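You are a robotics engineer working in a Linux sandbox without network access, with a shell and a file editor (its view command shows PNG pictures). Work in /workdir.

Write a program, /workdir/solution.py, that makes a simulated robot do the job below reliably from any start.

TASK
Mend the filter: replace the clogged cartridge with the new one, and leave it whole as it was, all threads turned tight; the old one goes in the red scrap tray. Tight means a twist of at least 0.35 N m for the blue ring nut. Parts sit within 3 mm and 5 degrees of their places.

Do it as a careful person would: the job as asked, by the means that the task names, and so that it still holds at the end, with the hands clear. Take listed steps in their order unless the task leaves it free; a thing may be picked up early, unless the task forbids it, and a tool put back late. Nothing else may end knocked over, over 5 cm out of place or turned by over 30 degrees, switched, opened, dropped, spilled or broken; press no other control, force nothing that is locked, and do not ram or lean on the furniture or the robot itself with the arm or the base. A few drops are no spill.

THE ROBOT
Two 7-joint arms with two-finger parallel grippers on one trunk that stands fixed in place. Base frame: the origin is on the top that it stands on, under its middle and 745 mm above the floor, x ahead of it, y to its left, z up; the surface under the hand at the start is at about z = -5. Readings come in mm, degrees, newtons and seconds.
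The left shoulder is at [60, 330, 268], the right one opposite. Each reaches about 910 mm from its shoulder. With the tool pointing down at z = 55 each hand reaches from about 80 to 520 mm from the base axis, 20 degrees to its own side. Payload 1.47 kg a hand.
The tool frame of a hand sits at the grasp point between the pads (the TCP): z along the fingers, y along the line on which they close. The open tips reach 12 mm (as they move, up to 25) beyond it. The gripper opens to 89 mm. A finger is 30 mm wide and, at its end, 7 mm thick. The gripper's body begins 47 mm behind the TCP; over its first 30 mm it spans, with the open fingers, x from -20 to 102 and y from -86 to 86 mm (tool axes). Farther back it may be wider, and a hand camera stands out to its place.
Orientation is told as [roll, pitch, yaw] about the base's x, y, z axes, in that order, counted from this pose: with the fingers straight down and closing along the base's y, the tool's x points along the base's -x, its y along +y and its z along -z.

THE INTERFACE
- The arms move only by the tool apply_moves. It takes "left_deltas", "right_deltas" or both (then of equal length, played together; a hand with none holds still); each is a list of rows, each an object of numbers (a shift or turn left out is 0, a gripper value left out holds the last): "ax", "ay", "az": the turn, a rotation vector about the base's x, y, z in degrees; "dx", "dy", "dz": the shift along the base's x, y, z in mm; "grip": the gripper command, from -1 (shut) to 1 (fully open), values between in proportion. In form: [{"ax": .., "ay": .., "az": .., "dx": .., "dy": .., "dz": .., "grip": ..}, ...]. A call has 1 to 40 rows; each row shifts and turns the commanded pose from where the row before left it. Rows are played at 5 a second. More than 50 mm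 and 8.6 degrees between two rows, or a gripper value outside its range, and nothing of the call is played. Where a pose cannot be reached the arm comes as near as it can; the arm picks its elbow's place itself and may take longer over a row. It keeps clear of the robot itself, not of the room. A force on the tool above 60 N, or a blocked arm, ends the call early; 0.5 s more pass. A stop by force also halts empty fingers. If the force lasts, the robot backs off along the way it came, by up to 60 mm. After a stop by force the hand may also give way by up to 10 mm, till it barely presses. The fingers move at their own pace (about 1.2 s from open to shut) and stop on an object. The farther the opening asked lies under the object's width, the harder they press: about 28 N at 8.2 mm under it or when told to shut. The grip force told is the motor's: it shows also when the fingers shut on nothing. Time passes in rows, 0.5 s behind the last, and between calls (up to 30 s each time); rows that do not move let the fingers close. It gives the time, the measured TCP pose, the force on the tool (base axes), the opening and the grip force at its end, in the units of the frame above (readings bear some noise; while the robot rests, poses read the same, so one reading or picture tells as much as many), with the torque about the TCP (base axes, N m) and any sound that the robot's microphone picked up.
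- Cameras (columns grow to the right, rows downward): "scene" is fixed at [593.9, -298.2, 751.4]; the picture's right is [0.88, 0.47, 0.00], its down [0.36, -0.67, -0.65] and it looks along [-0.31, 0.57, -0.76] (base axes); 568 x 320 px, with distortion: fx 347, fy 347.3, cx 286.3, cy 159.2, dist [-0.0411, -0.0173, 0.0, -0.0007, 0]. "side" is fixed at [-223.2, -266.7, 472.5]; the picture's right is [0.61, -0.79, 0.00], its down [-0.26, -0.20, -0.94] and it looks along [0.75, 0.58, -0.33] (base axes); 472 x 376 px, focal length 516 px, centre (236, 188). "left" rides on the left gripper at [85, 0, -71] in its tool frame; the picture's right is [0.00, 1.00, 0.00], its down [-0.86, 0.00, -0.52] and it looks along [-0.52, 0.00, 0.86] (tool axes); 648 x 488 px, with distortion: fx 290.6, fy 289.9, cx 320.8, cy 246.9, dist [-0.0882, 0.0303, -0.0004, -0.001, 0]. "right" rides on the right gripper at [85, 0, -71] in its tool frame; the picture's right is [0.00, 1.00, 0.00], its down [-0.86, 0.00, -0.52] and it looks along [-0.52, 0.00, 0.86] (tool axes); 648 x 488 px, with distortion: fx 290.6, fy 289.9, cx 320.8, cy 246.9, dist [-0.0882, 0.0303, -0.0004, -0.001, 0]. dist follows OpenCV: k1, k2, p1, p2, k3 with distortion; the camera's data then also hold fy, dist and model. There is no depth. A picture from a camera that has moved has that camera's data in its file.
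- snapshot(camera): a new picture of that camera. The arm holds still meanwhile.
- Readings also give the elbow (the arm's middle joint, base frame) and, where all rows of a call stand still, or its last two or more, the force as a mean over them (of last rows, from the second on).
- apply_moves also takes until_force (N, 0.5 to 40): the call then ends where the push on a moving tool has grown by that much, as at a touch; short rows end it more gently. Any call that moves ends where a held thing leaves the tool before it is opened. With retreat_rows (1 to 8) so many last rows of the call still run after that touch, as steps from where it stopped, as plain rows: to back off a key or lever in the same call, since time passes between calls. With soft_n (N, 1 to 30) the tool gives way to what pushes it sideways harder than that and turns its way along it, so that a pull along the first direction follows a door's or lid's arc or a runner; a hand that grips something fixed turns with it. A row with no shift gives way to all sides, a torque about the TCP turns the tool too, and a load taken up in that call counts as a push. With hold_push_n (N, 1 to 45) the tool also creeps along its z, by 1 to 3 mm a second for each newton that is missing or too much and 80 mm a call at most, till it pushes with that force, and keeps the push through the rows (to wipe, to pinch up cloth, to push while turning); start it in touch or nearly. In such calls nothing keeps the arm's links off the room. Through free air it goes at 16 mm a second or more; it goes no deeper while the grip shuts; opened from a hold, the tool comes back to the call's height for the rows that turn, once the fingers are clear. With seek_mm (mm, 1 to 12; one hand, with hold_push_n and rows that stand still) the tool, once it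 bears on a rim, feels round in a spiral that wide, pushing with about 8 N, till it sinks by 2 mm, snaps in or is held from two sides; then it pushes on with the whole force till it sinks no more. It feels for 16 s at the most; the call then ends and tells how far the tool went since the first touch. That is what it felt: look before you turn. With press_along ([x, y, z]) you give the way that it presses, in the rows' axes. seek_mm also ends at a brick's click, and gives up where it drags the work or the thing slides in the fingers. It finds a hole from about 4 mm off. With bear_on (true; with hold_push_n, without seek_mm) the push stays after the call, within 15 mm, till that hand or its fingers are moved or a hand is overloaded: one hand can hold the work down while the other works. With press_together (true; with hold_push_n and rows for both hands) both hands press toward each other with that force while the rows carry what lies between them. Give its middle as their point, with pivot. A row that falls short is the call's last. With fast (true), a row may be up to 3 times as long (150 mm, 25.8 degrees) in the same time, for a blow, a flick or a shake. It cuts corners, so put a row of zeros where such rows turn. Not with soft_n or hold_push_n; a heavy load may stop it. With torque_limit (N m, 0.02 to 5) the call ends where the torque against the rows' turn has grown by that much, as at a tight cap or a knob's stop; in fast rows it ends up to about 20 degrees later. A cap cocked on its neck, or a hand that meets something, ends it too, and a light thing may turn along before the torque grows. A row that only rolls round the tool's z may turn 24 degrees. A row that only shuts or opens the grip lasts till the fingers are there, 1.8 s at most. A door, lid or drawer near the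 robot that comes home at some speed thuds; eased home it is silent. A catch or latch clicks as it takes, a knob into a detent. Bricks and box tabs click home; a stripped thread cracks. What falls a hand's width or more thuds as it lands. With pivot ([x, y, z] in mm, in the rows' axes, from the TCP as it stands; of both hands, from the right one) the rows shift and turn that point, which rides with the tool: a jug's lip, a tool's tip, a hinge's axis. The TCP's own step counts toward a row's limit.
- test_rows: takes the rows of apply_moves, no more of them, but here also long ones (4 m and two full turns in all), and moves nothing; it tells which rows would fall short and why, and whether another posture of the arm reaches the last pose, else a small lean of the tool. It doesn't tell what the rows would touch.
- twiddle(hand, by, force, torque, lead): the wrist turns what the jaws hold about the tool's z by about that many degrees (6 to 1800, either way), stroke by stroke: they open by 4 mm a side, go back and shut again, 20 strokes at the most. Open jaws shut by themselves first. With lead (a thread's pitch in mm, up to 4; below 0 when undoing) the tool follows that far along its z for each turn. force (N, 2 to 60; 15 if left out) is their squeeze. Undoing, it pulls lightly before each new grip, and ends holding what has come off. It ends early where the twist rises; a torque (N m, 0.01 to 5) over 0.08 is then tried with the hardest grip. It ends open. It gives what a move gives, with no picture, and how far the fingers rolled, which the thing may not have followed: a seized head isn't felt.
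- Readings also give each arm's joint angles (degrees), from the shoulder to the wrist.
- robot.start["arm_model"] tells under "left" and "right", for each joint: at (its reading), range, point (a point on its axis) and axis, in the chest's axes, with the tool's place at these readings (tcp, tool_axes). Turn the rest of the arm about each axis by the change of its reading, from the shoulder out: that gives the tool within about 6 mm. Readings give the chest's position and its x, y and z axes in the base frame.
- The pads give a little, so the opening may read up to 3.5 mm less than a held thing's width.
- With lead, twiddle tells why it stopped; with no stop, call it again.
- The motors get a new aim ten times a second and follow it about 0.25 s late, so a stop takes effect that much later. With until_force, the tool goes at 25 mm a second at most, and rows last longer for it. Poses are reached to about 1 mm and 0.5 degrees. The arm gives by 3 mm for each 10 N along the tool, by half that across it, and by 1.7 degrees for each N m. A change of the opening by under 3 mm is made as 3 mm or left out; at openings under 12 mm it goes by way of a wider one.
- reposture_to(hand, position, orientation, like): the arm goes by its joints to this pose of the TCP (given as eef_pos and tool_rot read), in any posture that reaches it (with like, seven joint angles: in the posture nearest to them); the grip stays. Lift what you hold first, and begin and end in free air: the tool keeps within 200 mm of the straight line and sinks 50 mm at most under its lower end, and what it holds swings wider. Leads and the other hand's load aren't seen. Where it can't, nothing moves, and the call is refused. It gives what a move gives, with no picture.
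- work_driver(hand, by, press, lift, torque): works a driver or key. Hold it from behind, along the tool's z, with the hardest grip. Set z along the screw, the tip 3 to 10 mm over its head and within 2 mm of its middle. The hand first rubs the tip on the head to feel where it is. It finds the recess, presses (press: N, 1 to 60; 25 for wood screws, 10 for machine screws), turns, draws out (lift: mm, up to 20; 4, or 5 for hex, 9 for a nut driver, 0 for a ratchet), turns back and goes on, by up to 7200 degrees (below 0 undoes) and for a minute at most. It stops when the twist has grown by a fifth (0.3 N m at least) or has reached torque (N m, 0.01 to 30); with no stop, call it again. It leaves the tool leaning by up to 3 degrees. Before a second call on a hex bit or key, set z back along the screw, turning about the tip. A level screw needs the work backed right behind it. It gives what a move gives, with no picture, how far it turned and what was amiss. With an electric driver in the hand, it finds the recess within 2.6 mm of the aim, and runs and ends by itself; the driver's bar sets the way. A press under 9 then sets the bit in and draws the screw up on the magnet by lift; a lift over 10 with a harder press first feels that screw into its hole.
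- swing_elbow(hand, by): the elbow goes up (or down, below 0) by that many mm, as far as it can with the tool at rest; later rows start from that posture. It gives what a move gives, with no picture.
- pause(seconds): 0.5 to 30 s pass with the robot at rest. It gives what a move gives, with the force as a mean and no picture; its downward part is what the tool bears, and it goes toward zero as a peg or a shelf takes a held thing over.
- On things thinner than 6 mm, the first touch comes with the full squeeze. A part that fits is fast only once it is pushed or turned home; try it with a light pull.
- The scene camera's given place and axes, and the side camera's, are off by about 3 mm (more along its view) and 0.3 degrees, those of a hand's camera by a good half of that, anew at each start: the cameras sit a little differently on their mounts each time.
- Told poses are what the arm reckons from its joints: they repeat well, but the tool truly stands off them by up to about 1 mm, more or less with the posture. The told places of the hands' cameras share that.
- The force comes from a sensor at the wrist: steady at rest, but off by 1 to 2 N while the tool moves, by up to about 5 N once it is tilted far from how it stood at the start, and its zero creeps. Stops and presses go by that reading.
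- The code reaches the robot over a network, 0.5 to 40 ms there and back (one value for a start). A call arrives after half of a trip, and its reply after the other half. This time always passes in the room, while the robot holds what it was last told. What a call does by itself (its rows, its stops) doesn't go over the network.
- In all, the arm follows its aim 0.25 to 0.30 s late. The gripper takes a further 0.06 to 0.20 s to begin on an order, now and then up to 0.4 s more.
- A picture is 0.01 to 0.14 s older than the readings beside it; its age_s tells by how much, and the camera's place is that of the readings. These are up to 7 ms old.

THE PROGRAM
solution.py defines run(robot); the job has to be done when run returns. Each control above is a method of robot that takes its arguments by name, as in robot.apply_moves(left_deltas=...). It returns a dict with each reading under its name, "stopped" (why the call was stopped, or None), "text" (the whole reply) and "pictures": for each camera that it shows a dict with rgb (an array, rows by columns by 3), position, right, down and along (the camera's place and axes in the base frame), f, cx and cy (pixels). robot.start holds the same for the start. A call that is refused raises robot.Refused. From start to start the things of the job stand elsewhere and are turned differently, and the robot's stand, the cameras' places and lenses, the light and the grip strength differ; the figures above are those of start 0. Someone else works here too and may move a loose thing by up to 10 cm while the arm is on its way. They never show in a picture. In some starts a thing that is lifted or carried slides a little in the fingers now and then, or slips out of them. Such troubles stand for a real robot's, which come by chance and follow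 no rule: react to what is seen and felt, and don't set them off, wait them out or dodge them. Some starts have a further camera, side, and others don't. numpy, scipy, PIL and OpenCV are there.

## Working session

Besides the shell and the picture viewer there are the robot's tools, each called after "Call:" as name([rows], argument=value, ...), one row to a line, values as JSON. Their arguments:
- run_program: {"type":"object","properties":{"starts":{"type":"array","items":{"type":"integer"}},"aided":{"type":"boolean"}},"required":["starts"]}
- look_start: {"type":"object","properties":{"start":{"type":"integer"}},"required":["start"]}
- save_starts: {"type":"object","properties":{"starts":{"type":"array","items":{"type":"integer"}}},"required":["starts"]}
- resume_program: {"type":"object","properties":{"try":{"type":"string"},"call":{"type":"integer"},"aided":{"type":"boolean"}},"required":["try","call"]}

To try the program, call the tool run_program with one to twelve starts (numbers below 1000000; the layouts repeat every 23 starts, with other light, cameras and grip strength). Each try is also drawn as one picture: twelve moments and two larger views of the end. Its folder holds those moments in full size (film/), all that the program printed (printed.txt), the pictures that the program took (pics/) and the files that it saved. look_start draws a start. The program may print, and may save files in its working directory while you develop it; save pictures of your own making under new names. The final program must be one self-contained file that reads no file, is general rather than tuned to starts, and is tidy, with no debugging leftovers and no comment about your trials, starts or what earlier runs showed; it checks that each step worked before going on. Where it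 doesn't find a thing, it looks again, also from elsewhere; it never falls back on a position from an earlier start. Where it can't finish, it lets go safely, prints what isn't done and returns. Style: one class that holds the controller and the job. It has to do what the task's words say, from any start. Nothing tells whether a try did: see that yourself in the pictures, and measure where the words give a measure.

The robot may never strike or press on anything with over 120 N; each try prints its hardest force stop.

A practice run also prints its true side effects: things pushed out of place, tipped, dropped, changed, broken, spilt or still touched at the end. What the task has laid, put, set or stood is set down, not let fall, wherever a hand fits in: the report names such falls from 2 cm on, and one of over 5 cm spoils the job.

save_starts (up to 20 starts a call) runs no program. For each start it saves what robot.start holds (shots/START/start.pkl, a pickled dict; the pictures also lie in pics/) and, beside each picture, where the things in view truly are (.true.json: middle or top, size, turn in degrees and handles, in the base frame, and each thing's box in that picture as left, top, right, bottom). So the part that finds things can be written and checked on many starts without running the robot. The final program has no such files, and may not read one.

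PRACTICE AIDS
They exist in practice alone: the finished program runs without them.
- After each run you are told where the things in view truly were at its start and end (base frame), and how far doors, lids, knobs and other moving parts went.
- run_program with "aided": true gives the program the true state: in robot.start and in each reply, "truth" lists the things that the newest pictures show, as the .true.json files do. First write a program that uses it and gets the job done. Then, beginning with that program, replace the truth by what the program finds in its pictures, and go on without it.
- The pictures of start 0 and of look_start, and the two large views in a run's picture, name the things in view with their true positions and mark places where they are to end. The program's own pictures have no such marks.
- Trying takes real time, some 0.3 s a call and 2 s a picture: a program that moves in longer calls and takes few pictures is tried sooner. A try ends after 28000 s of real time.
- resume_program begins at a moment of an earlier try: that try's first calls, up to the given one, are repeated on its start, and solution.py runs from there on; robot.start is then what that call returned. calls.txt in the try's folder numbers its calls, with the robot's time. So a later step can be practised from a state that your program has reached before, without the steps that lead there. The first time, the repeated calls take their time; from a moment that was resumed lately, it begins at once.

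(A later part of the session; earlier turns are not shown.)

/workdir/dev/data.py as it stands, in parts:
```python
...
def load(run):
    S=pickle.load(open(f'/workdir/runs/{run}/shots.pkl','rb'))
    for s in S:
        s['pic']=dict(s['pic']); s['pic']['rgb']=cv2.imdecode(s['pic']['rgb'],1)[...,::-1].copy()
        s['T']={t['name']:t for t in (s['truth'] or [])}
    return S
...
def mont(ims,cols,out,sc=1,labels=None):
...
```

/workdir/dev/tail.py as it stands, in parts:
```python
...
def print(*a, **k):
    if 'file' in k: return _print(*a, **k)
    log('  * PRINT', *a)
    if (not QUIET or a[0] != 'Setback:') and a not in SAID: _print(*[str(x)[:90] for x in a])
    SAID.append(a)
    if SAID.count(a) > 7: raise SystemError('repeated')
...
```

```bash
cd /workdir && sed -n 481,1000p src/b_job.py
```

```text
    def free_spot(self, view, near, hidden=0):
        """The bare place on the table that lies nearest to a point and has room for the hand, or None."""
        neck = self.places[NECK].origin
        plane, room = room_map(view, neck * LEVEL + self.table * UP, hidden)
        free = (room > 55) & ((plane - neck) @ self.rear < 0) & (apart(plane, self.tray) > 150) & (plane[..., 0] > 130)
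        free &= (apart(plane, LEFT_BASE) > 220) & (apart(plane, LEFT_BASE) < 520) & (apart(plane, 0) > 190)
        free &= apart(plane, self.read("eef_pos", "right")) > 250
        for name, pose in self.on_table().items():
            free &= apart(plane, pose.origin) > (145 if name in (NECK, *CARTRIDGES) else 85)
        return plane[free][apart(plane[free], near).argmin()] if free.any() else None

    # ---- Taking and putting

    def grips_on(self, pile, pose):
        """Ways to grip a pile, as (awkwardness, pose of the hand, width).

        The fingers close across the pile's axis. The hand tilts toward the top of a pile that has fallen
        over, so that it can stand it up by tilting the other way.
        """
        whole, top, bottom = self.pile_with(pile[0]), PARTS[pile[0]], PARTS[pile[-1]]
        fallen = pose.axis[2] < 0.7
        wrists = (HANDOVER_WRIST,) if self.helper == "in" else WRISTS
        if abs(pose.axis[2]) < 0.99:
            wrists = wrapped(bearing_of(pose.axis) - yaw_for(pose.origin, 0) + np.array([0, 180]))
        for wrist in wrists:
            yaw = yaw_for(pose.origin, wrist)
            lean = lean_of(turn_of([0, 0, -yaw]).apply(pose.axis))
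            ideal = lean - np.sign(lean) * fallen * (42 if abs(lean) < 150 else bottom.side + 35)
            tilts = (np.clip(ideal, -35, 55), 0, 18, -18, 35, -35) if pile == whole or lean else (0,)
            for tilt, roll in product(tilts, (0, 15, -15) if fallen else (0,)):
                turn = Rotation.from_rotvec(roll * pose.axis, degrees=True) * turn_of([0, tilt, yaw])
                angles = (turn_of([0, 0, -yaw]) * turn).as_euler("xyz", degrees=True).round(6) + yaw * UP
                places = [(bottom.waist * self.size, bottom.girth * self.size)] * int(fallen)
                if not fallen or pile[-1] in CARTRIDGES:
                    places.append((top.tips * self.size + pad_depth(lean - tilt), top.width * self.size))
                for rank, (height, width) in enumerate(places):
                    pad = pose.origin + height * pose.axis
                    pad[2] = max(pad[2], self.table + 2 + pad_depth(tilt) + abs(turn.apply([0, width / 2 + 14, 0])[2]))
                    hand = np.array([*(pad + turn.apply(UP) * (tip_length(width) - PAD)), *angles])
                    tips = pad + turn.apply(list(product((-12, 12), (-width / 2 - 14, width / 2 + 14), [-PAD])))
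                    room = min(self.clearance(hand, whole), room_from(self.solids(whole), tips) + 3, 30)
                    misses = sum(2 if np.abs(hand - miss.hand).max() < 12 else apart(hand, miss.hand) < 15 for miss in self.misses)
                    yield (6 * misses - min(room, 3), round(abs(tilt - ideal)), abs(roll), rank, -(room // 8)), hand, width

    def close_on(self, pile, hand, width):
        """Bring the open hand from above into this pose, and shut it on a pile that is this wide."""
        gap = width + (18 if self.square else 12)
        self.travel(hand[:3], hand[5], hand[2] + 45, gap=gap)
        roomy = self.square and self.clearance(hand, self.pile_with(pile[0])) > 15
        self.move(hand[:3] + 45 * UP if roomy else None, hand[3:], step=15)
        self.ease(hand[:3] + (self.aim[:3] - self.read("eef_pos")) * LEVEL + 4 * UP)
        self.move(hand[:3] + (self.aim[:3] - self.read("eef_pos")) * LEVEL, step=4, until_force=5)
        if abs(self.grip(0) - width) > (3 if self.square else 0.3 * width):
            self.grip(gap)
            raise RuntimeError(f"the fingers missed the {pile[0]}")

    def grasp(self, pile):
        """Grip a pile, or only its top part if the filter or the right hand holds the rest."""
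        pose = self.locate(pile)
        loose = NECK not in pile and self.helper != "in"
        pile = pile if loose else pile[:1]
        for _, hand, width in sorted(self.grips_on(pile, pose), key=lambda way: way[0])[:60]:
            if self.within_reach(hand):
                break
        else:
            raise RuntimeError(f"the {pile[0]} is out of reach")
        self.square = pose.axis[2] == 1 and not hand[3:5].any()
        try:
            self.close_on(pile, hand, width)
        except RuntimeError:
            waist = waist_of(pile, pose)
            self.misses.append(Miss(hand, waist))
            if loose and self.misses_at(waist) > 1:
                self.lose(pile, waist)
            raise
        origin, axis = turn_of(self.read("tool_rot")).inv().apply([pose.origin - self.read("eef_pos"), pose.axis]) * [1, 0, 1]
        self.hold = Pose(origin, unit(axis), self.size)
        self.lade(pile)

    def take(self, pile):
        """Pick a pile up; from the filter, its top part."""
        self.grasp(pile)
        if NECK not in pile or not self.square:
            if not self.lift(20, step=5, settle=False, until_force=8):
                self.bear_down(0)
                self.release()
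                raise RuntimeError(f"the {pile[0]} is caught on something")
        elif pile[0] == NUT:
            self.unscrew()
        else:
            self.lift_off()

    def lift_off(self):
        """Lift the load off the filter, and see which other parts come with it."""
        pile = self.load + self.pile_with(NECK)
        self.lift(16, step=4, until_force=12)
        self.lift(max(56 - self.rise_of(self.held_pose()), 1), step=8)
        view, lift = self.look(at_load=True), self.rise_of(self.held_pose()) / self.size
        self.lade(max((pile[:count] for count in range(len(self.load), len(pile))), key=lambda lifted: search(
            shape_of(pile, lifted, lift), [self.places[NECK]], [view], 3)[0]))

    def release(self):
        self.unload()
        self.grip(self.read("finger_gap") + 20)
        self.lift(45, step=15, settle=False)

    def placing(self, point, yaw):
        """The (room, pose) of the hand that rests the load on a point: upright if it can tilt so far, or else on its side."""
        lean, slender = lean_of(self.hold.axis), self.load[-1] in CARTRIDGES
        tilt = np.clip(-lean, -47 if slender else -35, 60)
        if abs(lean + tilt) > (5 if slender else 45):
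            tilt = np.clip(min(PARTS[self.load[-1]].side, 120) * np.sign(lean) - lean, -35, 60)
        origin, axis = turn_of([0, tilt, yaw]).apply([self.hold.origin, self.hold.axis])
        position = resting(self.load, point, axis, self.size).origin - origin
        room = min(self.clearance([*position, 0, each, yaw]) for each in ([tilt] if abs(lean + tilt) < 45 else [tilt, -35, 55]))
        return room, np.array([*position, 0, tilt, yaw])

    def lower_into(self, hand):
        """Bring the hand from above into this pose, by touch, and let go."""
        self.move(hand[:3] + 25 * UP if self.square else None, hand[3:], step=15, settle=False)
        if not self.square:
            self.ease(hand[:3] + 25 * UP, settle=False)
        if self.lift(-40, step=2.5, until_force=4):
            raise RuntimeError(f"nothing bears the {self.load[0]}")
        if self.read("eef_pos")[2] > hand[2] + 18:
            raise RuntimeError(f"something is in the way of the {self.load[0]}")
        self.release()

    def set_down(self, point):
        self.recheck_hold()
        ways = [self.placing(point, yaw_for(point, wrist)) for wrist in WRISTS]
        hand = next((hand for _, hand in best_first((min(room, 24) // 8, hand) for room, hand in ways) if self.within_reach(hand)), None)
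        if hand is None:
            raise RuntimeError(f"the place for the {self.load[0]} is out of reach")
        self.travel(hand[:3], hand[5])
        self.lower_into(hand)

    def right_up(self):
        """Turn up a load that had fallen over where it lay, if there is room for that, or else in the open."""
        spot = self.aim[:3] * LEVEL + self.table * UP
        room, hand = self.placing(spot, self.aim[5])
        useful = abs(hand[4] - self.aim[4]) > 45
        if not (useful and room > 3 and room_from(self.solids() + self.low_things(), spot) > 20 and self.within_reach(hand)):
            return self.park()
        self.lift(hand[2] + 25 - self.aim[2], step=15, settle=False)
        self.lower_into(hand)

    def park(self):
        """Put the load on a bare place of the table: near the filter, or in the open if the hand has to tilt."""
        near = self.places[NECK].origin - (0 if self.square else 200) * self.rear
        spot = self.free_spot(self.overview, near)
        lookouts = self.lookouts()
        for _ in LOOKOUTS:
            if spot is None:
                self.overview = next(lookouts)
                spot = self.free_spot(self.overview, near)
            if spot is not None:
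                self.travel(spot, yaw_for(spot, WRISTS[0]))
                planned, spot = spot, self.free_spot(self.look(), spot, hidden=1)
                if spot is not None and apart(spot, planned) < 10:
                    return self.set_down(spot)
        raise RuntimeError("there is no room on the table")

    def check_scrap(self):
        """See that the old cartridge stands or lies on the floor of the scrap tray."""
        try:
            self.locate((OLD,))
        except RuntimeError:
            if (OLD,) not in self.astray:
                raise
            self.recover((OLD,))
        foot = foot_of((OLD,), self.places[OLD])
        self.tray = self.find_tray(self.look())
        self.scrapped = bool(apart(foot, self.tray) < 52 and foot[2] < self.table + TRAY_FLOOR + 10)
        return self.scrapped

    def scrap(self):
        """Stand the old cartridge in the middle of the scrap tray."""
        for _ in range(3):
            planned = self.tray
            self.tray = self.find_tray(*self.views_of(planned, WRISTS[:1], self.safe_height() + 30))
            if apart(self.tray, planned) < 15:
                break
        self.set_down(self.tray * LEVEL + (self.table + TRAY_FLOOR) * UP)
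        self.check_scrap()

    # ---- The right hand

    def move_helper(self, position, angles):
        shift = np.array(position) - self.read("eef_pos", "right")
        turn = (turn_of(angles) * turn_of(self.read("tool_rot", "right")).inv()).as_rotvec(degrees=True)
        if not self.play([row(shift / 8, turn / 8)] * 8 + [{}], "right"):
            self.check_load()
            raise RuntimeError(f"the right arm was {self.reading['stopped']}")

    def rest_helper(self):
        self.reposture("right", [260, -420, 420], [0, 0, 30], [-25, -30, 0, 130, 0, 80, 125])

    def send_helper(self, station):
        """Bring the right hand to rest or to a station, by way of the one near the handover."""
        poses = {name: (place, [0, 90, bearing - 180]) for name, (place, bearing) in STATIONS.items()}
        if self.helper == station:
            return
        if self.helper == "rest":
            self.reposture("right", *poses["near"], [36, -47, 11, 165, 138, 41, -137])
        self.helper = "near"
        self.move_helper(*poses["near"])
        if station == "rest":
            self.rest_helper()
        else:
            self.move_helper(*poses[station])
        self.helper = station

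    def helper_holds(self):
        return abs(self.read("finger_gap", "right") - PARTS[OLD].girth * self.size) < 5

    def dismiss_helper(self):
        """Open the right hand and send it to rest; what it should still hold has slipped out."""
        dropped = tuple(name for name in SHAPES if name in self.places and name not in self.on_table())
        if dropped:
            self.lose(dropped, self.read("eef_pos", "right"))
        self.grip(OPEN, "right")
        self.send_helper("rest")

    def hand_over(self):
        """Give the old cartridge to the right hand, and pull off what sticks on it."""
        yaw = yaw_for(HANDOVER, HANDOVER_WRIST)
        self.travel(HANDOVER, yaw, HANDOVER[2])
        self.recheck_hold()
        self.steer(HANDOVER, yaw)
        self.send_helper("in")
        self.grip(0, "right")
        if not self.helper_holds():
            raise RuntimeError("the right hand missed the old cartridge")
        pile = self.load
        if abs(self.read("finger_gap") - PARTS[pile[0]].width * self.size) > 3:
            return self.release()
        self.unload()
        self.lade(pile[:1])
        self.lift(75, step=5)

    def take_from_helper(self):
        """Take the top part of what the right hand holds."""
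        self.travel(self.aim[:3], self.aim[5], HANDOVER[2] + 80)
        self.travel(HANDOVER, yaw_for(HANDOVER, 90), HANDOVER[2] + 80)
        self.send_helper("in")
        for pile in list(self.astray):
            self.find_on(pile, OLD)
        self.grasp(self.pile_with(OLD))
        if self.load != (OLD,):
            self.lift(75, step=5)

    # ---- Work on the filter

    def regrip_nut(self, wrist, rise):
        """Let go of the nut, wind the wrist to about this angle, and grip the nut as if it stood at this rise."""
        width = PARTS[NUT].width * self.size
        height = self.places[NECK].origin[2] + rise + PARTS[NUT].tips * self.size + tip_length(width)
        centre = self.read("eef_pos") * LEVEL + height * UP
        self.grip(width + 14)
        self.roll(30 * round((wrist - self.wrist()) / 30), settle=False)
        self.move(self.aim[:3] + (centre - self.read("eef_pos")) * [0.7, 0.7, 1], step=5, settle=False)
        if abs(self.grip(0) - width) > 3:
            self.grip(OPEN)
            raise RuntimeError("the fingers missed the ring nut")

    def nut_comes_off(self):
        """Pull lightly on the gripped nut, and lift it off if it is free."""
        height = self.read("eef_pos")[2]
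        free = self.lift(8, step=1.5, until_force=5) and self.force()[2] > -4 and self.read("eef_pos")[2] > height + 5
        if free:
            self.lade((NUT,))
        self.lift(45 if free else height - self.aim[2], step=10)
        return free

    def unscrew(self):
        """Turn the gripped nut until it lifts off. While it is stiff, pressing on it keeps the filter from turning."""
        rise, stiff = self.rise_of(self.held_pose()), True
        self.unload()
        self.tight = False
        for _ in range(14):
            if rise > PARTS[NUT].seated and self.nut_comes_off():
                return
            if stiff:
                self.bear_down(20)
                self.roll(45, turn=3, torque_limit=1.5)
                self.bear_down(0)
            self.regrip_nut(-135, rise + 0.7)
            stiff = not self.roll(270, turn=12, torque_limit=0.25)
            rise += 1.5 * (rise < 5.5 and not stiff)
        raise RuntimeError("the ring nut does not come off")

    def pull_tight(self):
        """Turn the nut on in small steps, and return the highest twist that it bore.

        The hand presses harder and harder, so that the filter stays put, unless the pads begin to slide.
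        """
        self.bear_down(15)
        height, twists, firm, borne = self.read("eef_pos")[2], [], 0, 0.0
        while len(twists) < 22 and firm < 14 and borne < 2 * TIGHT and self.wrist() > -160:
            slack = len(twists) >= 3 and max(twists[-3:]) < 0.15
            sunk = height - self.read("eef_pos")[2]
            if sunk > 10 or slack and len(twists) >= 6 and max(twists[-6:]) < 0.15:
                break
            self.bear_down(max(15 + firm - 3 * sunk, 8), -5 if slack else -1.5)
            readings = [self.reading] + [self.robot.pause(seconds=0.5) for _ in range(2)]
            twists.append(np.median([reading["left_torque"][2] for reading in readings]))
            firm += twists[-1] > 0.2
            borne = max(borne, sum(twists[-2:]) / 2)
        self.bear_down(0)
        return borne

    def tighten(self):
        """Run the gripped nut down its thread, and pull it tight with a good margin."""
        rise = self.rise_of(self.held_pose())
        self.unload()
        limit, strokes, borne = 0.22, 0, 0.0
        while strokes < 11 and limit < 0.6 and borne < 0.8 * TIGHT:
            self.regrip_nut(135, max(rise - 1.2 * strokes, 0))
            self.bear_down(6)
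            if self.move(self.aim[:3] - 1.2 * UP, self.aim[3:] - 210 * UP, turn=8 if limit < 0.3 else 4, torque_limit=limit):
                strokes += 1
            else:
                limit, borne = limit + 0.05, self.pull_tight()
        self.tight = borne > TIGHT * max(1.4 - 0.15 * self.pulls, 1.1)
        self.pulls += 1
        self.grip(OPEN)
        self.lift(60, step=15, settle=False)
        if not self.tight:
            raise RuntimeError(f"the ring nut bore no more than {borne:.2f} N m")

    def press_home(self):
        """Push the gripped part down, with up to 50 N, until it bears on its seat; then let go of it."""
        rise, step = self.rise_of(self.held_pose()), 4
        while self.force()[2] < 47:
            self.move(self.aim[:3] - step * UP + 0.5 * self.force() * LEVEL, step=4)
            before, rise, push = rise, self.rise_of(self.held_pose()), self.force()[2]
            if rise < -12:
                raise RuntimeError(f"nothing bears the {self.load[0]}")
            if before - rise < 0.25 * step and rise < 1.5 and push > 10:
                break
            step = min(max(rise + 2, 4), (52 - push) / STIFFNESS, 15 if before - rise > 0.6 * step else 5)
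        self.bear_down(0)
        self.release()

    def stir(self):
        """Bear lightly on the load and move it in a small circle, so that it slips into an opening close by."""
        ring = circle(3, -4, 2.2)[0]
        path = np.vstack([0 * UP, -4 * UP, ring, ring[0], -4 * UP])
        through = self.play([row(shift) for shift in np.diff(path, axis=0)])
        self.aim = np.array([*(self.aim[:3] + path[-1]), *self.aim[3:]]) if through else self.measured()
        self.check_load()

    def fit(self):
        """Put the load on the filter: feel for the opening, then press or screw it home."""
        name, below = self.load[-1], self.pile_with(NECK)
        expected = self.places[below[0]]
        score, seen = search(top_shape(below), [expected], self.views_of(expected.origin, WRISTS[:1]), 6)
        if score < SEEN[below[0]] or apart(seen.origin, expected.origin) > 2:
            self.locate(below)
        self.recheck_hold()
        seat, yaw, lever = self.places[NECK].origin, self.aim[5], SHAPES[name][0].low * self.size
        mouth, inside = PARTS[name].mouth * self.size, PARTS[name].inside * self.size
        self.travel(seat, yaw)
        error = self.steer(seat + (mouth + 14) * UP, yaw, lever)
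        for probe in PROBES:
            point = seat + turn_of([0, 0, yaw]).apply([*probe, 0])
            for rise in (9, 6):
                error = self.steer(point - error + (mouth + rise) * UP, yaw, lever)
            self.lift(-mouth - 8, step=2, until_force=3.5)
            if self.rise_of(self.held_pose()) > inside - 2 and name not in CARTRIDGES:
                self.stir()
                self.lift(-self.rise_of(self.held_pose()) - 2, step=2, until_force=3.5)
            if self.rise_of(self.held_pose()) < inside:
                return self.tighten() if name == NUT else self.press_home()
        self.lift_off()
        self.park()
        raise RuntimeError(f"the {name} does not go on the filter")

    # ---- The job

    def prepare(self):
        """Put the right arm aside and bring the left one into its working posture."""
        self.move_helper(self.read("eef_pos", "right") * LEVEL + 420 * UP, self.read("tool_rot", "right"))
        self.rest_helper()
        self.straighten()

    def deliver(self):
        """Bring the load where it belongs now."""
        if not self.square:
            self.right_up()
        elif self.load == (OLD,):
            self.scrap()
        elif OLD in self.load:
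            self.hand_over()
        elif self.scrapped and not self.astray and self.ready_for(self.load[-1]):
            self.fit()
        else:
            self.park()

    def assemble(self):
        """See how the last part sits on the filter, and go on from there."""
        mounted = self.pile_with(NECK)
        self.locate(mounted)
        name = next((name for name in ASSEMBLY if not self.sits(name)), NUT)
        if self.sits(name) and self.tight:
            self.done = self.check_scrap()
        elif self.sits(name):
            self.grasp(mounted)
            self.tighten()
        elif not self.ready_for(name):
            self.take(mounted)
        elif name != NUT and self.sits(name, PARTS[name].inside * self.size):
            self.grasp(mounted)
            self.press_home()
        else:
            self.take(self.pile_with(name))

    def advance(self):
        """Do the next step of the job, as things stand."""
        fallen = [name for name, pose in self.places.items() if pose.axis[2] < 1 and name != OLD]
        if self.tray is None:
            self.prepare()
            self.survey()
        elif self.helper_holds() and OLD in self.places and not self.load:
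            self.take_from_helper()
        elif self.helper_holds() and OLD in self.places:
            self.send_helper("aside")
            self.park()
        elif self.helper != "rest":
            self.dismiss_helper()
        elif self.load:
            self.deliver()
        elif self.astray:
            self.recover(next(iter(self.astray)))
        elif fallen or not self.scrapped:
            self.take(self.pile_with(fallen[0] if fallen else OLD))
        else:
            self.assemble()

    def give_up(self):
        """Set down what the hands hold, draw back, and tell what is not done."""
        with suppress(RuntimeError, self.robot.Refused):
            if self.load and self.helper != "in":
                self.park()
        for hand in ("left", "right"):
            with suppress(self.robot.Refused):
                if self.read("grasp_force", hand) > 10 and self.read("finger_gap", hand) > 3:
                    self.play([row(-12 * UP)] * 40, hand, until_force=4)
                    self.grip(OPEN, hand)
                self.play([row(max(0, 300 - self.read("eef_pos", hand)[2]) / 15 * UP)] * 15, hand)
        undone = [f"the {name} is not seated" for name in ASSEMBLY if NECK not in self.places or not self.sits(name)]
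        undone += ["the ring nut is not tight"] * (not self.tight)
        undone += ["the clogged cartridge is not in the scrap tray"] * (not self.scrapped)
        print("Not done:", "; ".join(undone) or "the last check")

    def mend(self):
        setbacks = 0
        for _ in range(MAX_STEPS):
            try:
                if not self.load and self.read("grasp_force") > 10:
                    self.grip(self.read("finger_gap") + 20)
                self.advance()
                if self.done:
                    self.lift(120)
                    print("The filter is mended.")
                    return
            except (RuntimeError, self.robot.Refused) as trouble:
                print("Setback:", trouble)
                setbacks += 1
                if setbacks > MAX_SETBACKS:
                    break
        self.give_up()


def run(robot):
    FilterMender(robot).mend()
```

```bash
cd /workdir; ls dev runs | head -120; cat dev/tail.py; cat dev/x4.py
```

```text
dev:
L.sh
af.sh
base.py
ch.py
data.py
e1.py
e2.py
e3.py
e4.py
e5.py
e6.py
e7.py
e8.py
e9.py
ed.py
ev.sh
lg.sh
ll.sh
mont.py
solution_015.py
t1.py
t10.py
t11.py
t12.py
t2.py
t3.py
t4.py
t5.py
t6.py
t7.py
t8.py
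t9.py
tail.py
tq.py
tt.sh
v1.py
v1_dev.py
x1.py
x2.py
x3.py
x4.py

runs:
003_start0
004_start0
005_start0
006_start0
006_start14
006_start21
007_start0
007_start14
007_start21
008_start0
009_start0
010_start0
010_start11
010_start12
010_start13
010_start15
010_start19
010_start21
010_start5
011_start0
012_start11
013_start13
013_start15
013_start21
013_start23
014_start23
015_start24
015_start25
015_start26
015_start27
015_start28
015_start29
015_start30
015_start31
015_start32
015_start33
016_start25
017_start24
017_start25
017_start27
017_start31
017_start32
017_start33
018_start25
018_start31
019_start31
020_start24
020_start26
020_start27
020_start28
020_start29
020_start33
021_start24
021_start26
021_start27
021_start28
021_start29
021_start33
022_start24
022_start26
022_start27
022_start28
022_start30
022_start33
023_start34
023_start35
023_start36
023_start37
023_start38
023_start39
023_start40
023_start41
023_start42
023_start43
023_start44
023_start45


# ================= dev only =================
import pickle, sys, traceback
np.set_printoptions(precision=2, suppress=True, linewidth=250)
LOG = open('log.txt', 'w')
def log(*a): print(*[round(float(x), 2) if isinstance(x, (float, np.floating)) else x for x in a], file=LOG, flush=True)
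TN = {NUT: 'blue ring nut', DOME: 'white filter dome', SEAL: 'black seal disc', OLD: 'clogged cartridge', NEW: 'new cartridge', NECK: 'limescale filter', 'tray': 'red scrap tray', 'spares': 'spares tray', 'leaf': 'limescale filter leaflet'}
def callers():
    return '/'.join(f.name for f in traceback.extract_stack() if hasattr(FilterMender, f.name) and f.name not in ('mend', 'advance', 'play', 'move', 'look', 'note', '__call__', '__init__'))
class Tap:
    def __init__(s, robot): s.r = robot; s.start = robot.start; s.Refused = robot.Refused; s.n = 0; s.shots = []; s.T = {}; s.job = None
    def __getattr__(s, name):
        def call(**kw):
            s.n += 1
            r = getattr(s.r, name)(**kw)
            if name == 'snapshot':
                c = kw['camera']; q = dict(r['pictures'][c]); q['rgb'] = cv2.imencode('.jpg', q['rgb'][..., ::-1], [cv2.IMWRITE_JPEG_QUALITY, 97, cv2.IMWRITE_JPEG_SAMPLING_FACTOR, cv2.IMWRITE_JPEG_SAMPLING_FACTOR_444])[1]
                j = s.job
                s.shots.append(dict(tag=callers(), n=s.n, cam=c, pic=q, truth=r.get('truth'), read={k: v for k, v in j.reading.items() if k.startswith(('left', 'right', 'time'))},
                                    mount=j.mount, size=j.size, table=j.table, load=j.load, hold=j.hold and tuple(j.hold), places={k: tuple(v) for k, v in j.places.items()}, astray=dict(j.astray)))
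                for t in r.get('truth') or []:
                    if t['name'] in TN.values():
                        d = [int(x) for x in (*t['centre'][:2], *t['foot_top_z'], t['yaw'], t['tilt'])]
                        if s.T.get(t['name']) != d: log('      true', t['name'], d)
                        s.T[t['name']] = d
            elif name == 'test_rows':
                if 'short' in r['text']: log(f'#{s.n}', callers(), r['text'][:150])
            else:
                h = 'right' if 'right_deltas' in kw or kw.get('hand') == 'right' else 'left'
                extra = [l[:110] for l in r['text'].split('\n') if l and not l.startswith(('left_', 'right_', 'chest', 'time')) and 'joints allow' not in l]
                log(f'#{s.n}', callers(), h[0], 't%.0f' % r['time'], r[h + '_eef_pos'], r[h + '_tool_rot'], 'F', [round(x, 1) for x in r.get(h + '_mean force', r[h + '_wrist_force'])], 'T', r[h + '_torque'][2], 'gap', r[h + '_finger_gap'], 'j357 %.0f %.0f %.0f' % tuple(r[h + '_joint angles'][2::2]), *extra)
            return r
        return call
_measure, _make_out, _refine = measure, make_out, refine
def measure(shape, pose, views, rises, reach):
    r = _measure(shape, pose, views, rises, reach)
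    if len(rises) > 1: log('   measure', r[0], r[1].origin, r[1].axis if r[1].axis[2] < 1 else '', 'moved', r[1].origin - pose.origin)
    return r
def make_out(pile, guesses, views):
    r = _make_out(pile, guesses, views)
    log('   make_out', pile, *[(round(float(a), 2), waist_of(pile, p).round(), p.axis) for a, p in best_first(r)[:5:2]]); return r
def refine(shape, pose, views, *a, **k):
    p, m = _refine(shape, pose, views, *a, **k)
    if len(views) > 2: log('   refine', p.origin, p.size, m, np.array([likeness(shape, p, remount(v, m))[0] for v in views]))
    return p, m
_print = print
def print(*a, **k):
    if 'file' in k: return _print(*a, **k)
    log('  * PRINT', *a)
    if (not QUIET or a[0] != 'Setback:') and a not in SAID: _print(*[str(x)[:90] for x in a])
    SAID.append(a)
    if SAID.count(a) > 7: raise SystemError('repeated')
SAID = []
QUIET = False
class Dev(FilterMender):
    def advance(s):
        log('== load', s.load, 'mounted', NECK in s.places and [(n[:4], round(float(s.rise_of(s.places[n])), 1)) for n in s.pile_with(NECK)[:-1]], 'astray', list(s.astray)); return super().advance()
    def recheck_hold(s):
        h = s.hold; super().recheck_hold(); log('  * hold', s.hold.origin - h.origin, s.hold.axis)
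    def feel_height(s):
        t = s.table; super().feel_height(); log('  * feel', t, s.table)
    def release(s):
        p = s.held_pose(); log('  * release', s.load, p.origin, p.axis, 'sag', p.origin[2] - resting(s.load, s.table * UP, p.axis, s.size).origin[2]); super().release()
    def press_home(s):
        log('  * press', s.load, s.rise_of(s.held_pose())); super().press_home()
    def tighten(s):
        log('  * tighten', s.rise_of(s.held_pose())); super().tighten()
    def pull_tight(s):
        b = super().pull_tight(); log('  * borne', b); return b
    def straighten(s):
        log('  * straighten', s.read('joint angles')); super().straighten()
    def recover(s, pile):
        super().recover(pile); p = s.places[pile[-1]]; log('  * recovered', s.pile_with(pile[-1]), waist_of(pile, p), p.axis, 'true', s.robot.T.get(TN[pile[-1]]))
def run(robot):
    tap = Tap(robot); tap.job = Dev(tap)
    try: tap.job.mend()
    except Exception as e: log(traceback.format_exc()); print('EXC', repr(e))
    finally: pickle.dump(tap.shots, open('shots.pkl', 'wb'))

def tr(s):
    T = {t['name']: t for t in s.robot.snapshot(camera='scene')['truth']}
    if 'white filter dome' not in T or 'blue ring nut' not in T: T.update({t['name']: t for t in s.robot.snapshot(camera='left')['truth']})
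    n, f, d = T['blue ring nut'], T['limescale filter'], T['white filter dome']
    return 'rel %d f %d d %d' % (wrapped(n['yaw'] - f['yaw']), f['yaw'], d['yaw']), [(k[:5], t['tilt'], t['foot_top_z']) for k, t in T.items() if k[:5] in ('new c', 'white', 'blue ', 'black')]
def sweep(s, a, n):
    out = []
    for _ in range(n):
        s.roll(a); out.append('%.2f/%.2f' % (s.reading['left_torque'][2], s.robot.pause(seconds=.5)['left_torque'][2]))
    _print(*out, *tr(s))
def dome(s):
    s.bear_down(0); s.grip(64); s.lift(24, step=6); _print('dome', s.grip(0)); sweep(s, 3, 4); s.grip(64); s.lift(-24, step=6); s.grip(0)
def mend(s):
    s.aim = s.measured(); s.size = .945; s.table = -5
    s.bear_down(24); s.roll(-42, turn=4); sweep(s, -1, 2); dome(s)
    s.bear_down(24); s.roll(-12, turn=4); sweep(s, -1, 2); dome(s)
    s.bear_down(24); s.roll(-14, turn=4); sweep(s, -1, 2); dome(s)
    s.bear_down(24); s.roll(-12, turn=4); sweep(s, -1, 2); dome(s)
Dev.mend = mend
```

View /workdir/start0/pics/000_scene.png

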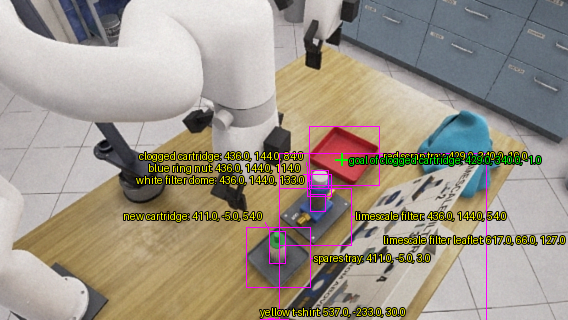

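```bash
cd /workdir && cat dev/data.py dev/t8.py; ls runs | tail -20; ls runs/023_start34 runs/023_start34/pics | head -70; ls shots | tr '\n' ' '
```

```text
import pickle, cv2, numpy as np, glob
def load(run):
    S=pickle.load(open(f'/workdir/runs/{run}/shots.pkl','rb'))
    for s in S:
        s['pic']=dict(s['pic']); s['pic']['rgb']=cv2.imdecode(s['pic']['rgb'],1)[...,::-1].copy()
        s['T']={t['name']:t for t in (s['truth'] or [])}
    return S
def get(S,tag,i=0): return [s for s in S if s['tag']==tag][i]
def mont(ims,cols,out,sc=1,labels=None):
    o=[]
    for i,im in enumerate(ims):
        im=cv2.resize(np.ascontiguousarray(im[...,::-1]),None,fx=sc,fy=sc,interpolation=cv2.INTER_CUBIC if sc>1 else cv2.INTER_AREA)
        if labels:
            cv2.putText(im,labels[i],(3,14),0,0.45,(0,0,0),3); cv2.putText(im,labels[i],(3,14),0,0.45,(0,255,255),1)
        o.append(im)
    H=max(i.shape[0] for i in o); W=max(i.shape[1] for i in o)
    o=[cv2.copyMakeBorder(i,0,H-i.shape[0],0,W-i.shape[1],0) for i in o]
    while len(o)%cols: o.append(o[0]*0)
    cv2.imwrite(out,np.vstack([np.hstack(o[i:i+cols]) for i in range(0,len(o),cols)]))
# new measure()/hold check on old two-view data
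import sys,time,os
sys.path.insert(0,'dev')
from data import *
exec(open('src/a_vision.py').read()+open('src/b_job.py').read())
np.set_printoptions(precision=1,suppress=True)
TN = {NUT: ('blue ring nut',1.5), DOME: ('white filter dome',20), SEAL: ('black seal disc',9), OLD: (OLD,-29), NEW: (NEW,-29), NECK:('limescale filter',-59)}
class R:
    def __init__(s,sh): s.start=sh['read']; s.sh=sh
    def snapshot(s,camera): return {'pictures':{'left':s.sh['pic']}}
def job(sh):
    j=FilterMender(R(sh)); j.mount=sh['mount']; j.size=sh['size']; j.table=sh['table']; j.load=sh['load']; j.hold=sh['hold'] and Pose(*sh['hold']); return j
if __name__=='__main__':
  import collections
  res=collections.defaultdict(list)
  for r in ['015_start%d'%k for k in (24,26,27,28,29,30,31,32,33)]:
    S=load(r); L=[s for s in S if 'locate/views' in s['tag']]; z0=None
    for a,b in zip(L[::2],L[1::2]):
        c=(np.array(a['read']['left_eef_pos'])+b['read']['left_eef_pos'])/2
        pile,p=min(a['piles'].items(),key=lambda kv:np.linalg.norm((kv[1][0]-c)*[1,1,.05])); p=Pose(*p)._replace(axis=UP)
        n,h=TN[pile[0]]
        if n not in b['T'] or b['T'][n]['tilt']>5: continue
        t=np.array(b['T'][n]['centre'])-h*p.size*UP
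        if apart(t,p.origin)>10: continue
        sc,q=measure(top_shape(pile),p,[job(a).look(),job(b).look()],range(-16,17,4),15)
        if z0 is None: z0=p.origin[2]-t[2]
        res[pile[0],len(pile)>1].append([sc,*(q.origin-t-z0*UP)])
    out=[]
    for s in S:
        if 'recheck' in s['tag']:
            j=job(s); h=j.hold; v=j.look(True); turn=turn_of(j.read('tool_rot')).inv(); v=v._replace(position=turn.apply(v.position-j.read('eef_pos')),axes=turn.apply(v.axes))
            sl=np.arange(-20,20.1,.5)[:,None]*UP; sc=likeness(shape_of(j.load),h,v,sl); out.append('%s %.1f/%.2f'%(j.load[0][0],sl[sc.argmax(),2],sc.max()))
    print(r[-2:],*out,sep=' | ')
  for k,v in res.items():
    v=np.array(v); print(k,len(v),'score min %.2f med %.2f'%(v[:,0].min(),np.median(v[:,0])),'mean',v[:,1:].mean(0),'sd',v[:,1:].std(0),'max',np.abs(v[:,1:]).max(0))
023_start40
023_start41
023_start42
023_start43
023_start44
023_start45
024_start34
024_start37
024_start39
024_start41
024_start43
025_start34
026_start34
027_start34
028_start34
029_start34
030_start34
031_start34
032_start34
033_start34
runs/023_start34:
calls.txt
film
film.png
pics
printed.txt
solution.py

runs/023_start34/pics:
000_left.json
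000_left.png
000_right.json
000_right.png
000_scene.json
000_scene.png
000_side.json
000_side.png
007_left.json
007_left.png
010_left.json
010_left.png
013_left.json
013_left.png
017_left.json
017_left.png
020_left.json
020_left.png
024_left.json
024_left.png
031_left.json
031_left.png
034_left.json
034_left.png
037_left.json
037_left.png
094_left.json
094_left.png
095_left.json
095_left.png
106_left.json
106_left.png
109_left.json
109_left.png
119_left.json
119_left.png
122_left.json
122_left.png
123_left.json
123_left.png
133_left.json
133_left.png
137_left.json
137_left.png
147_left.json
147_left.png
150_left.json
150_left.png
162_left.json
162_left.png
171_left.json
171_left.png
175_left.json
175_left.png
178_left.json
178_left.png
181_left.json
181_left.png
194_left.json
194_left.png
195_left.json
0 1 10 11 12 13 14 15 16 17 18 19 2 20 21 22 3 4 5 6 7 8 9 
```

```bash
cd /workdir && cat > /tmp/a.py <<'E'
import sys; sys.path.insert(0,'dev')
from data import *
S=load('024_start37')
for s in S[:12]: print(s['n'],s['tag'],s['read']['left_eef_pos'],s['read']['left_tool_rot'])
print(S[1]['T']['limescale filter'])
mont([s['pic']['rgb'] for s in S[:6]],3,'v.png',1)
E
python3 /tmp/a.py
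```

```text
6 survey/lookouts [265.3, 149.9, 450.0] [-0.1, 0.0, 8.7]
8 survey/views_of [433.2, 120.9, 279.3] [0.1, -0.1, 60.7]
11 survey/views_of [433.4, 119.8, 280.3] [0.1, -0.1, -119.2]
14 survey/views_of [433.3, 120.3, 184.7] [0.1, 0.0, -59.1]
17 survey/views_of [433.2, 120.2, 184.7] [0.1, -0.1, -179.1]
20 survey/views_of [433.2, 120.2, 184.5] [0.1, 0.0, 60.9]
26 survey/lookouts [263.7, 149.7, 450.7] [-0.1, 0.2, 8.7]
28 take/grasp/locate/views_of [432.3, 122.7, 180.3] [-0.1, -0.1, -119.0]
31 take/grasp/locate/views_of [432.3, 122.6, 180.0] [-0.2, 0.0, 61.3]
67 deliver/park [306.3, 195.1, 184.6] [0.0, 0.1, 62.0]
68 deliver/park/set_down/recheck_hold/recheck_hold [306.3, 195.1, 184.6] [0.0, 0.1, 62.0]
77 take/grasp/locate/views_of [431.2, 123.1, 179.9] [0.1, 0.0, -118.7]
{'name': 'limescale filter', 'centre': [434.0, 124.0, 46.0], 'size': [139.0, 102.0, 109.0], 'yaw': -148.0, 'tilt': 0, 'foot_top_z': [-8.0, 101.0]}
```

View /workdir/v.png

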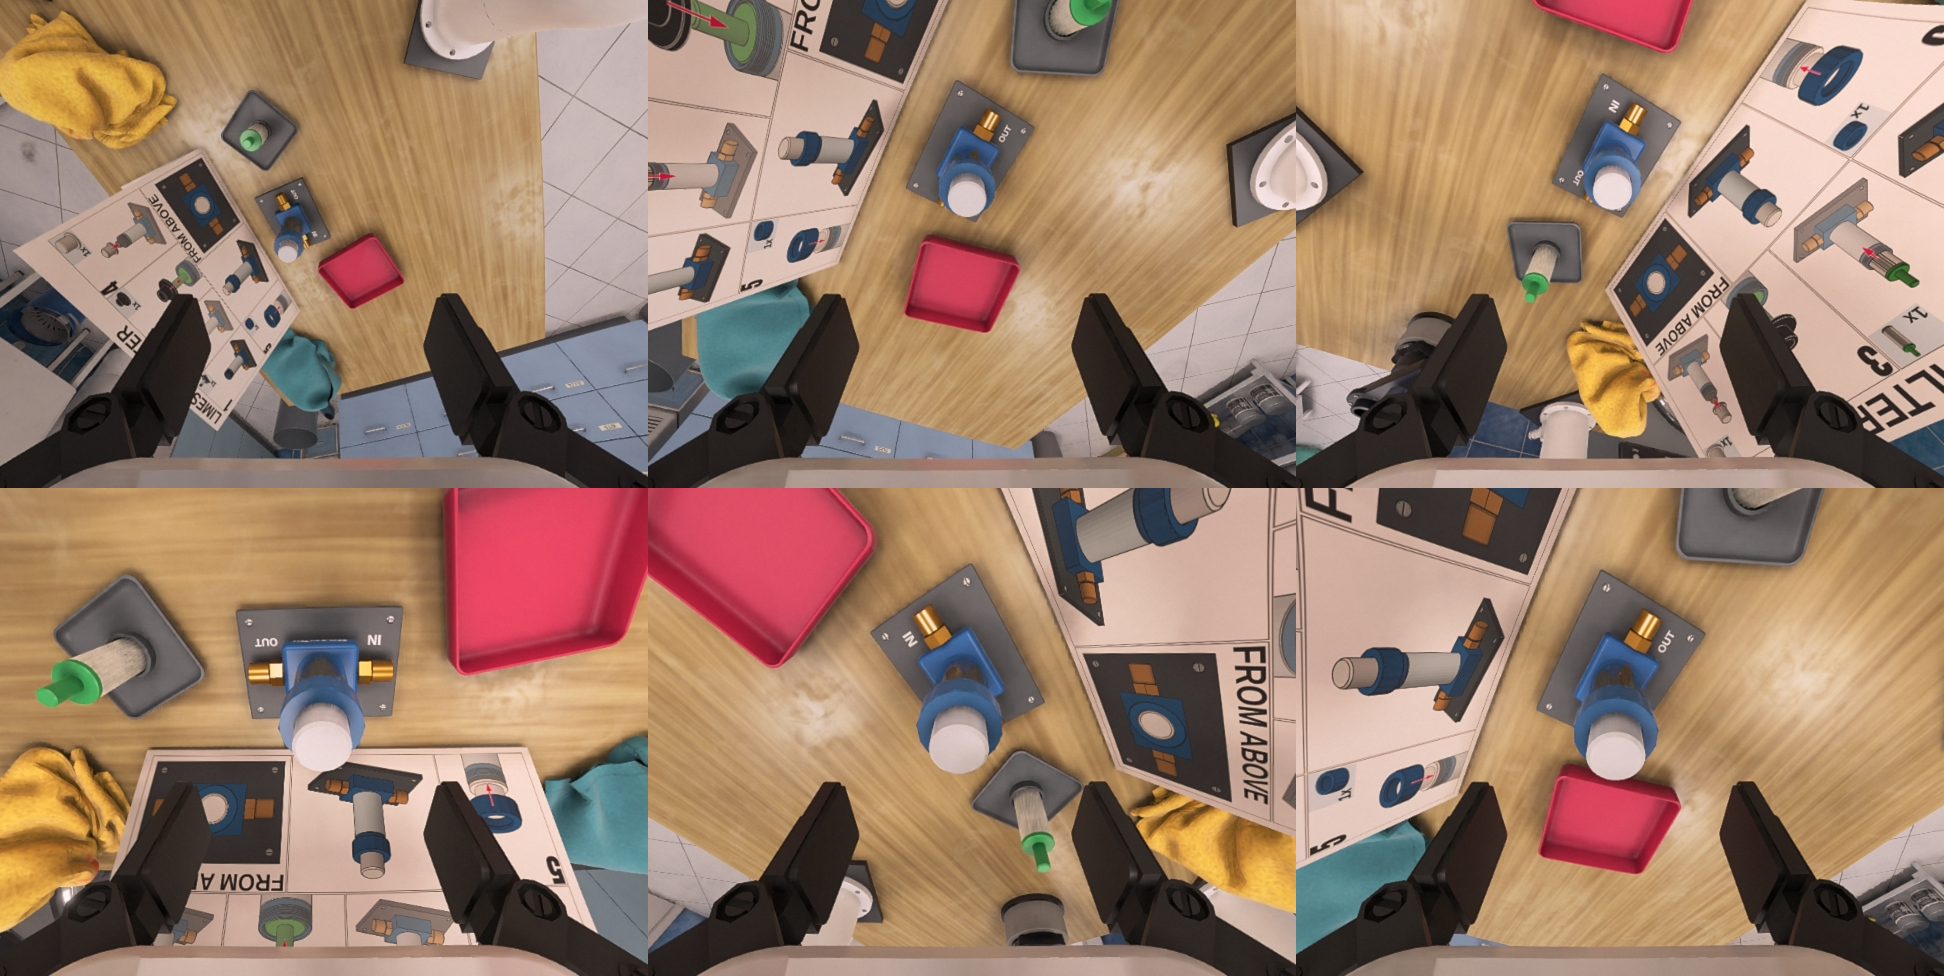

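```bash
cd /workdir && cat > /tmp/a.py <<'E'
import json,glob,pickle,numpy as np
for k in range(23):
    T={}
    for f in glob.glob(f'shots/{k}/pics/*.true.json'):
        d=json.load(open(f)); d=d if isinstance(d,list) else d.get('things',d)
        for t in d: T[t['name']]=t
    f=T.get('limescale filter'); s=T.get('spares tray')
    if not f or not s: print(k,'?'); continue
    c=np.array(f['centre'][:2]); d=np.array(s['centre'][:2])-c; y=np.radians(f['yaw']); u=np.array([np.cos(y),np.sin(y)]); v=np.array([u[1],-u[0]])
    b=np.array([60,-330])-c; l=np.array([60,330])-c
    oth=[(n[:10],int((np.array(t['centre'][:2])-c)@u),int((np.array(t['centre'][:2])-c)@v)) for n,t in T.items() if 'centre' in t and n not in('limescale filter','spares tray','blue ring nut','white filter dome','clogged cartridge','new cartridge','red scrap tray','black seal disc','limescale filter leaflet') and (np.array(t['centre'][:2])-c)@v>-80 and (np.array(t['centre'][:2])-c)@u>-100]
    print(k,c.astype(int),int(f['yaw']),'spares u,v',int(d@u),int(d@v),'toR %d toL %d'%(np.degrees(np.arctan2(b[1],b[0])),np.degrees(np.arctan2(l[1],l[0]))),oth)
S=pickle.load(open('shots/0/start.pkl','rb'))
print(S['arm_model']['right'])
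E
python3 /tmp/a.py
```

```text
0 [436 144] -105 spares u,v 150 -14 toR -128 toL 153 []
1 [342 208] -141 spares u,v 188 30 toR -117 toL 156 []
2 [443 111] -148 spares u,v 166 21 toR -130 toL 150 []
3 [394  85] -124 spares u,v 165 21 toR -128 toL 143 []
4 [380  67] -122 spares u,v 163 23 toR -128 toL 140 []
5 [428  11] -93 spares u,v 196 -18 toR -137 toL 139 []
6 [422 214] -89 spares u,v 178 9 toR -123 toL 162 []
7 [358 202] -145 spares u,v 190 25 toR -119 toL 156 []
8 [433 198] -91 spares u,v 167 29 toR -125 toL 160 []
9 [387  97] -121 spares u,v 166 13 toR -127 toL 144 []
10 [450 151] -97 spares u,v 156 23 toR -129 toL 155 []
11 [397  62] -122 spares u,v 197 1 toR -130 toL 141 []
12 [362 193] -146 spares u,v 179 4 toR -120 toL 155 []
13 [341 227] -90 spares u,v 156 14 toR -116 toL 159 []
14 [434 124] -148 spares u,v 171 16 toR -129 toL 151 []
15 ?
16 [304 182] -101 spares u,v 179 13 toR -115 toL 148 []
17 [380  43] -127 spares u,v 172 26 toR -130 toL 138 []
18 [428 122] -146 spares u,v 191 4 toR -129 toL 150 []
19 [383 180] -97 spares u,v 160 5 toR -122 toL 155 []
20 [377  62] -121 spares u,v 155 24 toR -128 toL 139 []
21 [431 104] -146 spares u,v 177 6 toR -130 toL 148 []
22 ?
{'at': [38.02, -6.89, 3.7, 110.2, 0.58, 76.58, -138.37], 'range': [[-175.0, 175.0], [-116.0, 118.0], [-175.0, 175.0], [-3.0, 181.0], [-175.0, 175.0], [-95.0, 178.0], [-175.0, 175.0]], 'point': [[60.0, -330.0, 0.0], [60.0, -330.0, 0.0], [32.3, -351.7, 290.9], [71.2, -316.9, 297.2], [333.4, -83.4, 293.7], [333.4, -83.4, 293.7], [390.2, -32.7, 196.8]], 'axis': [[0.0, 0.0, 1.0], [-0.616, 0.7878, 0.0], [-0.0945, -0.0739, 0.9928], [-0.6652, 0.7466, -0.0078], [0.7277, 0.646, -0.2304], [-0.6635, 0.7482, 0.002], [0.0, 0.0027, -1.0]], 'slides': [False, False, False, False, False, False, False], 'tcp': [390.2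, -32.3, 47.0], 'tool_axes': [[-1.0, 0.0011, 0.0], [0.0011, 1.0, 0.0027], [0.0, 0.0027, -1.0]]}
```

```bash
cd /workdir && python3 -c "
import cv2,glob,numpy as np
fs=sorted(glob.glob('shots/*/pics/*side.png'))[:4]
print(fs)
ims=[cv2.resize(cv2.imread(f),(708,564),interpolation=cv2.INTER_CUBIC) for f in fs]
cv2.imwrite('v.png',np.vstack([np.hstack(ims[:2]),np.hstack(ims[2:])]))"
```

```text
['shots/0/pics/000_side.png', 'shots/1/pics/000_side.png', 'shots/10/pics/000_side.png', 'shots/11/pics/000_side.png']
```

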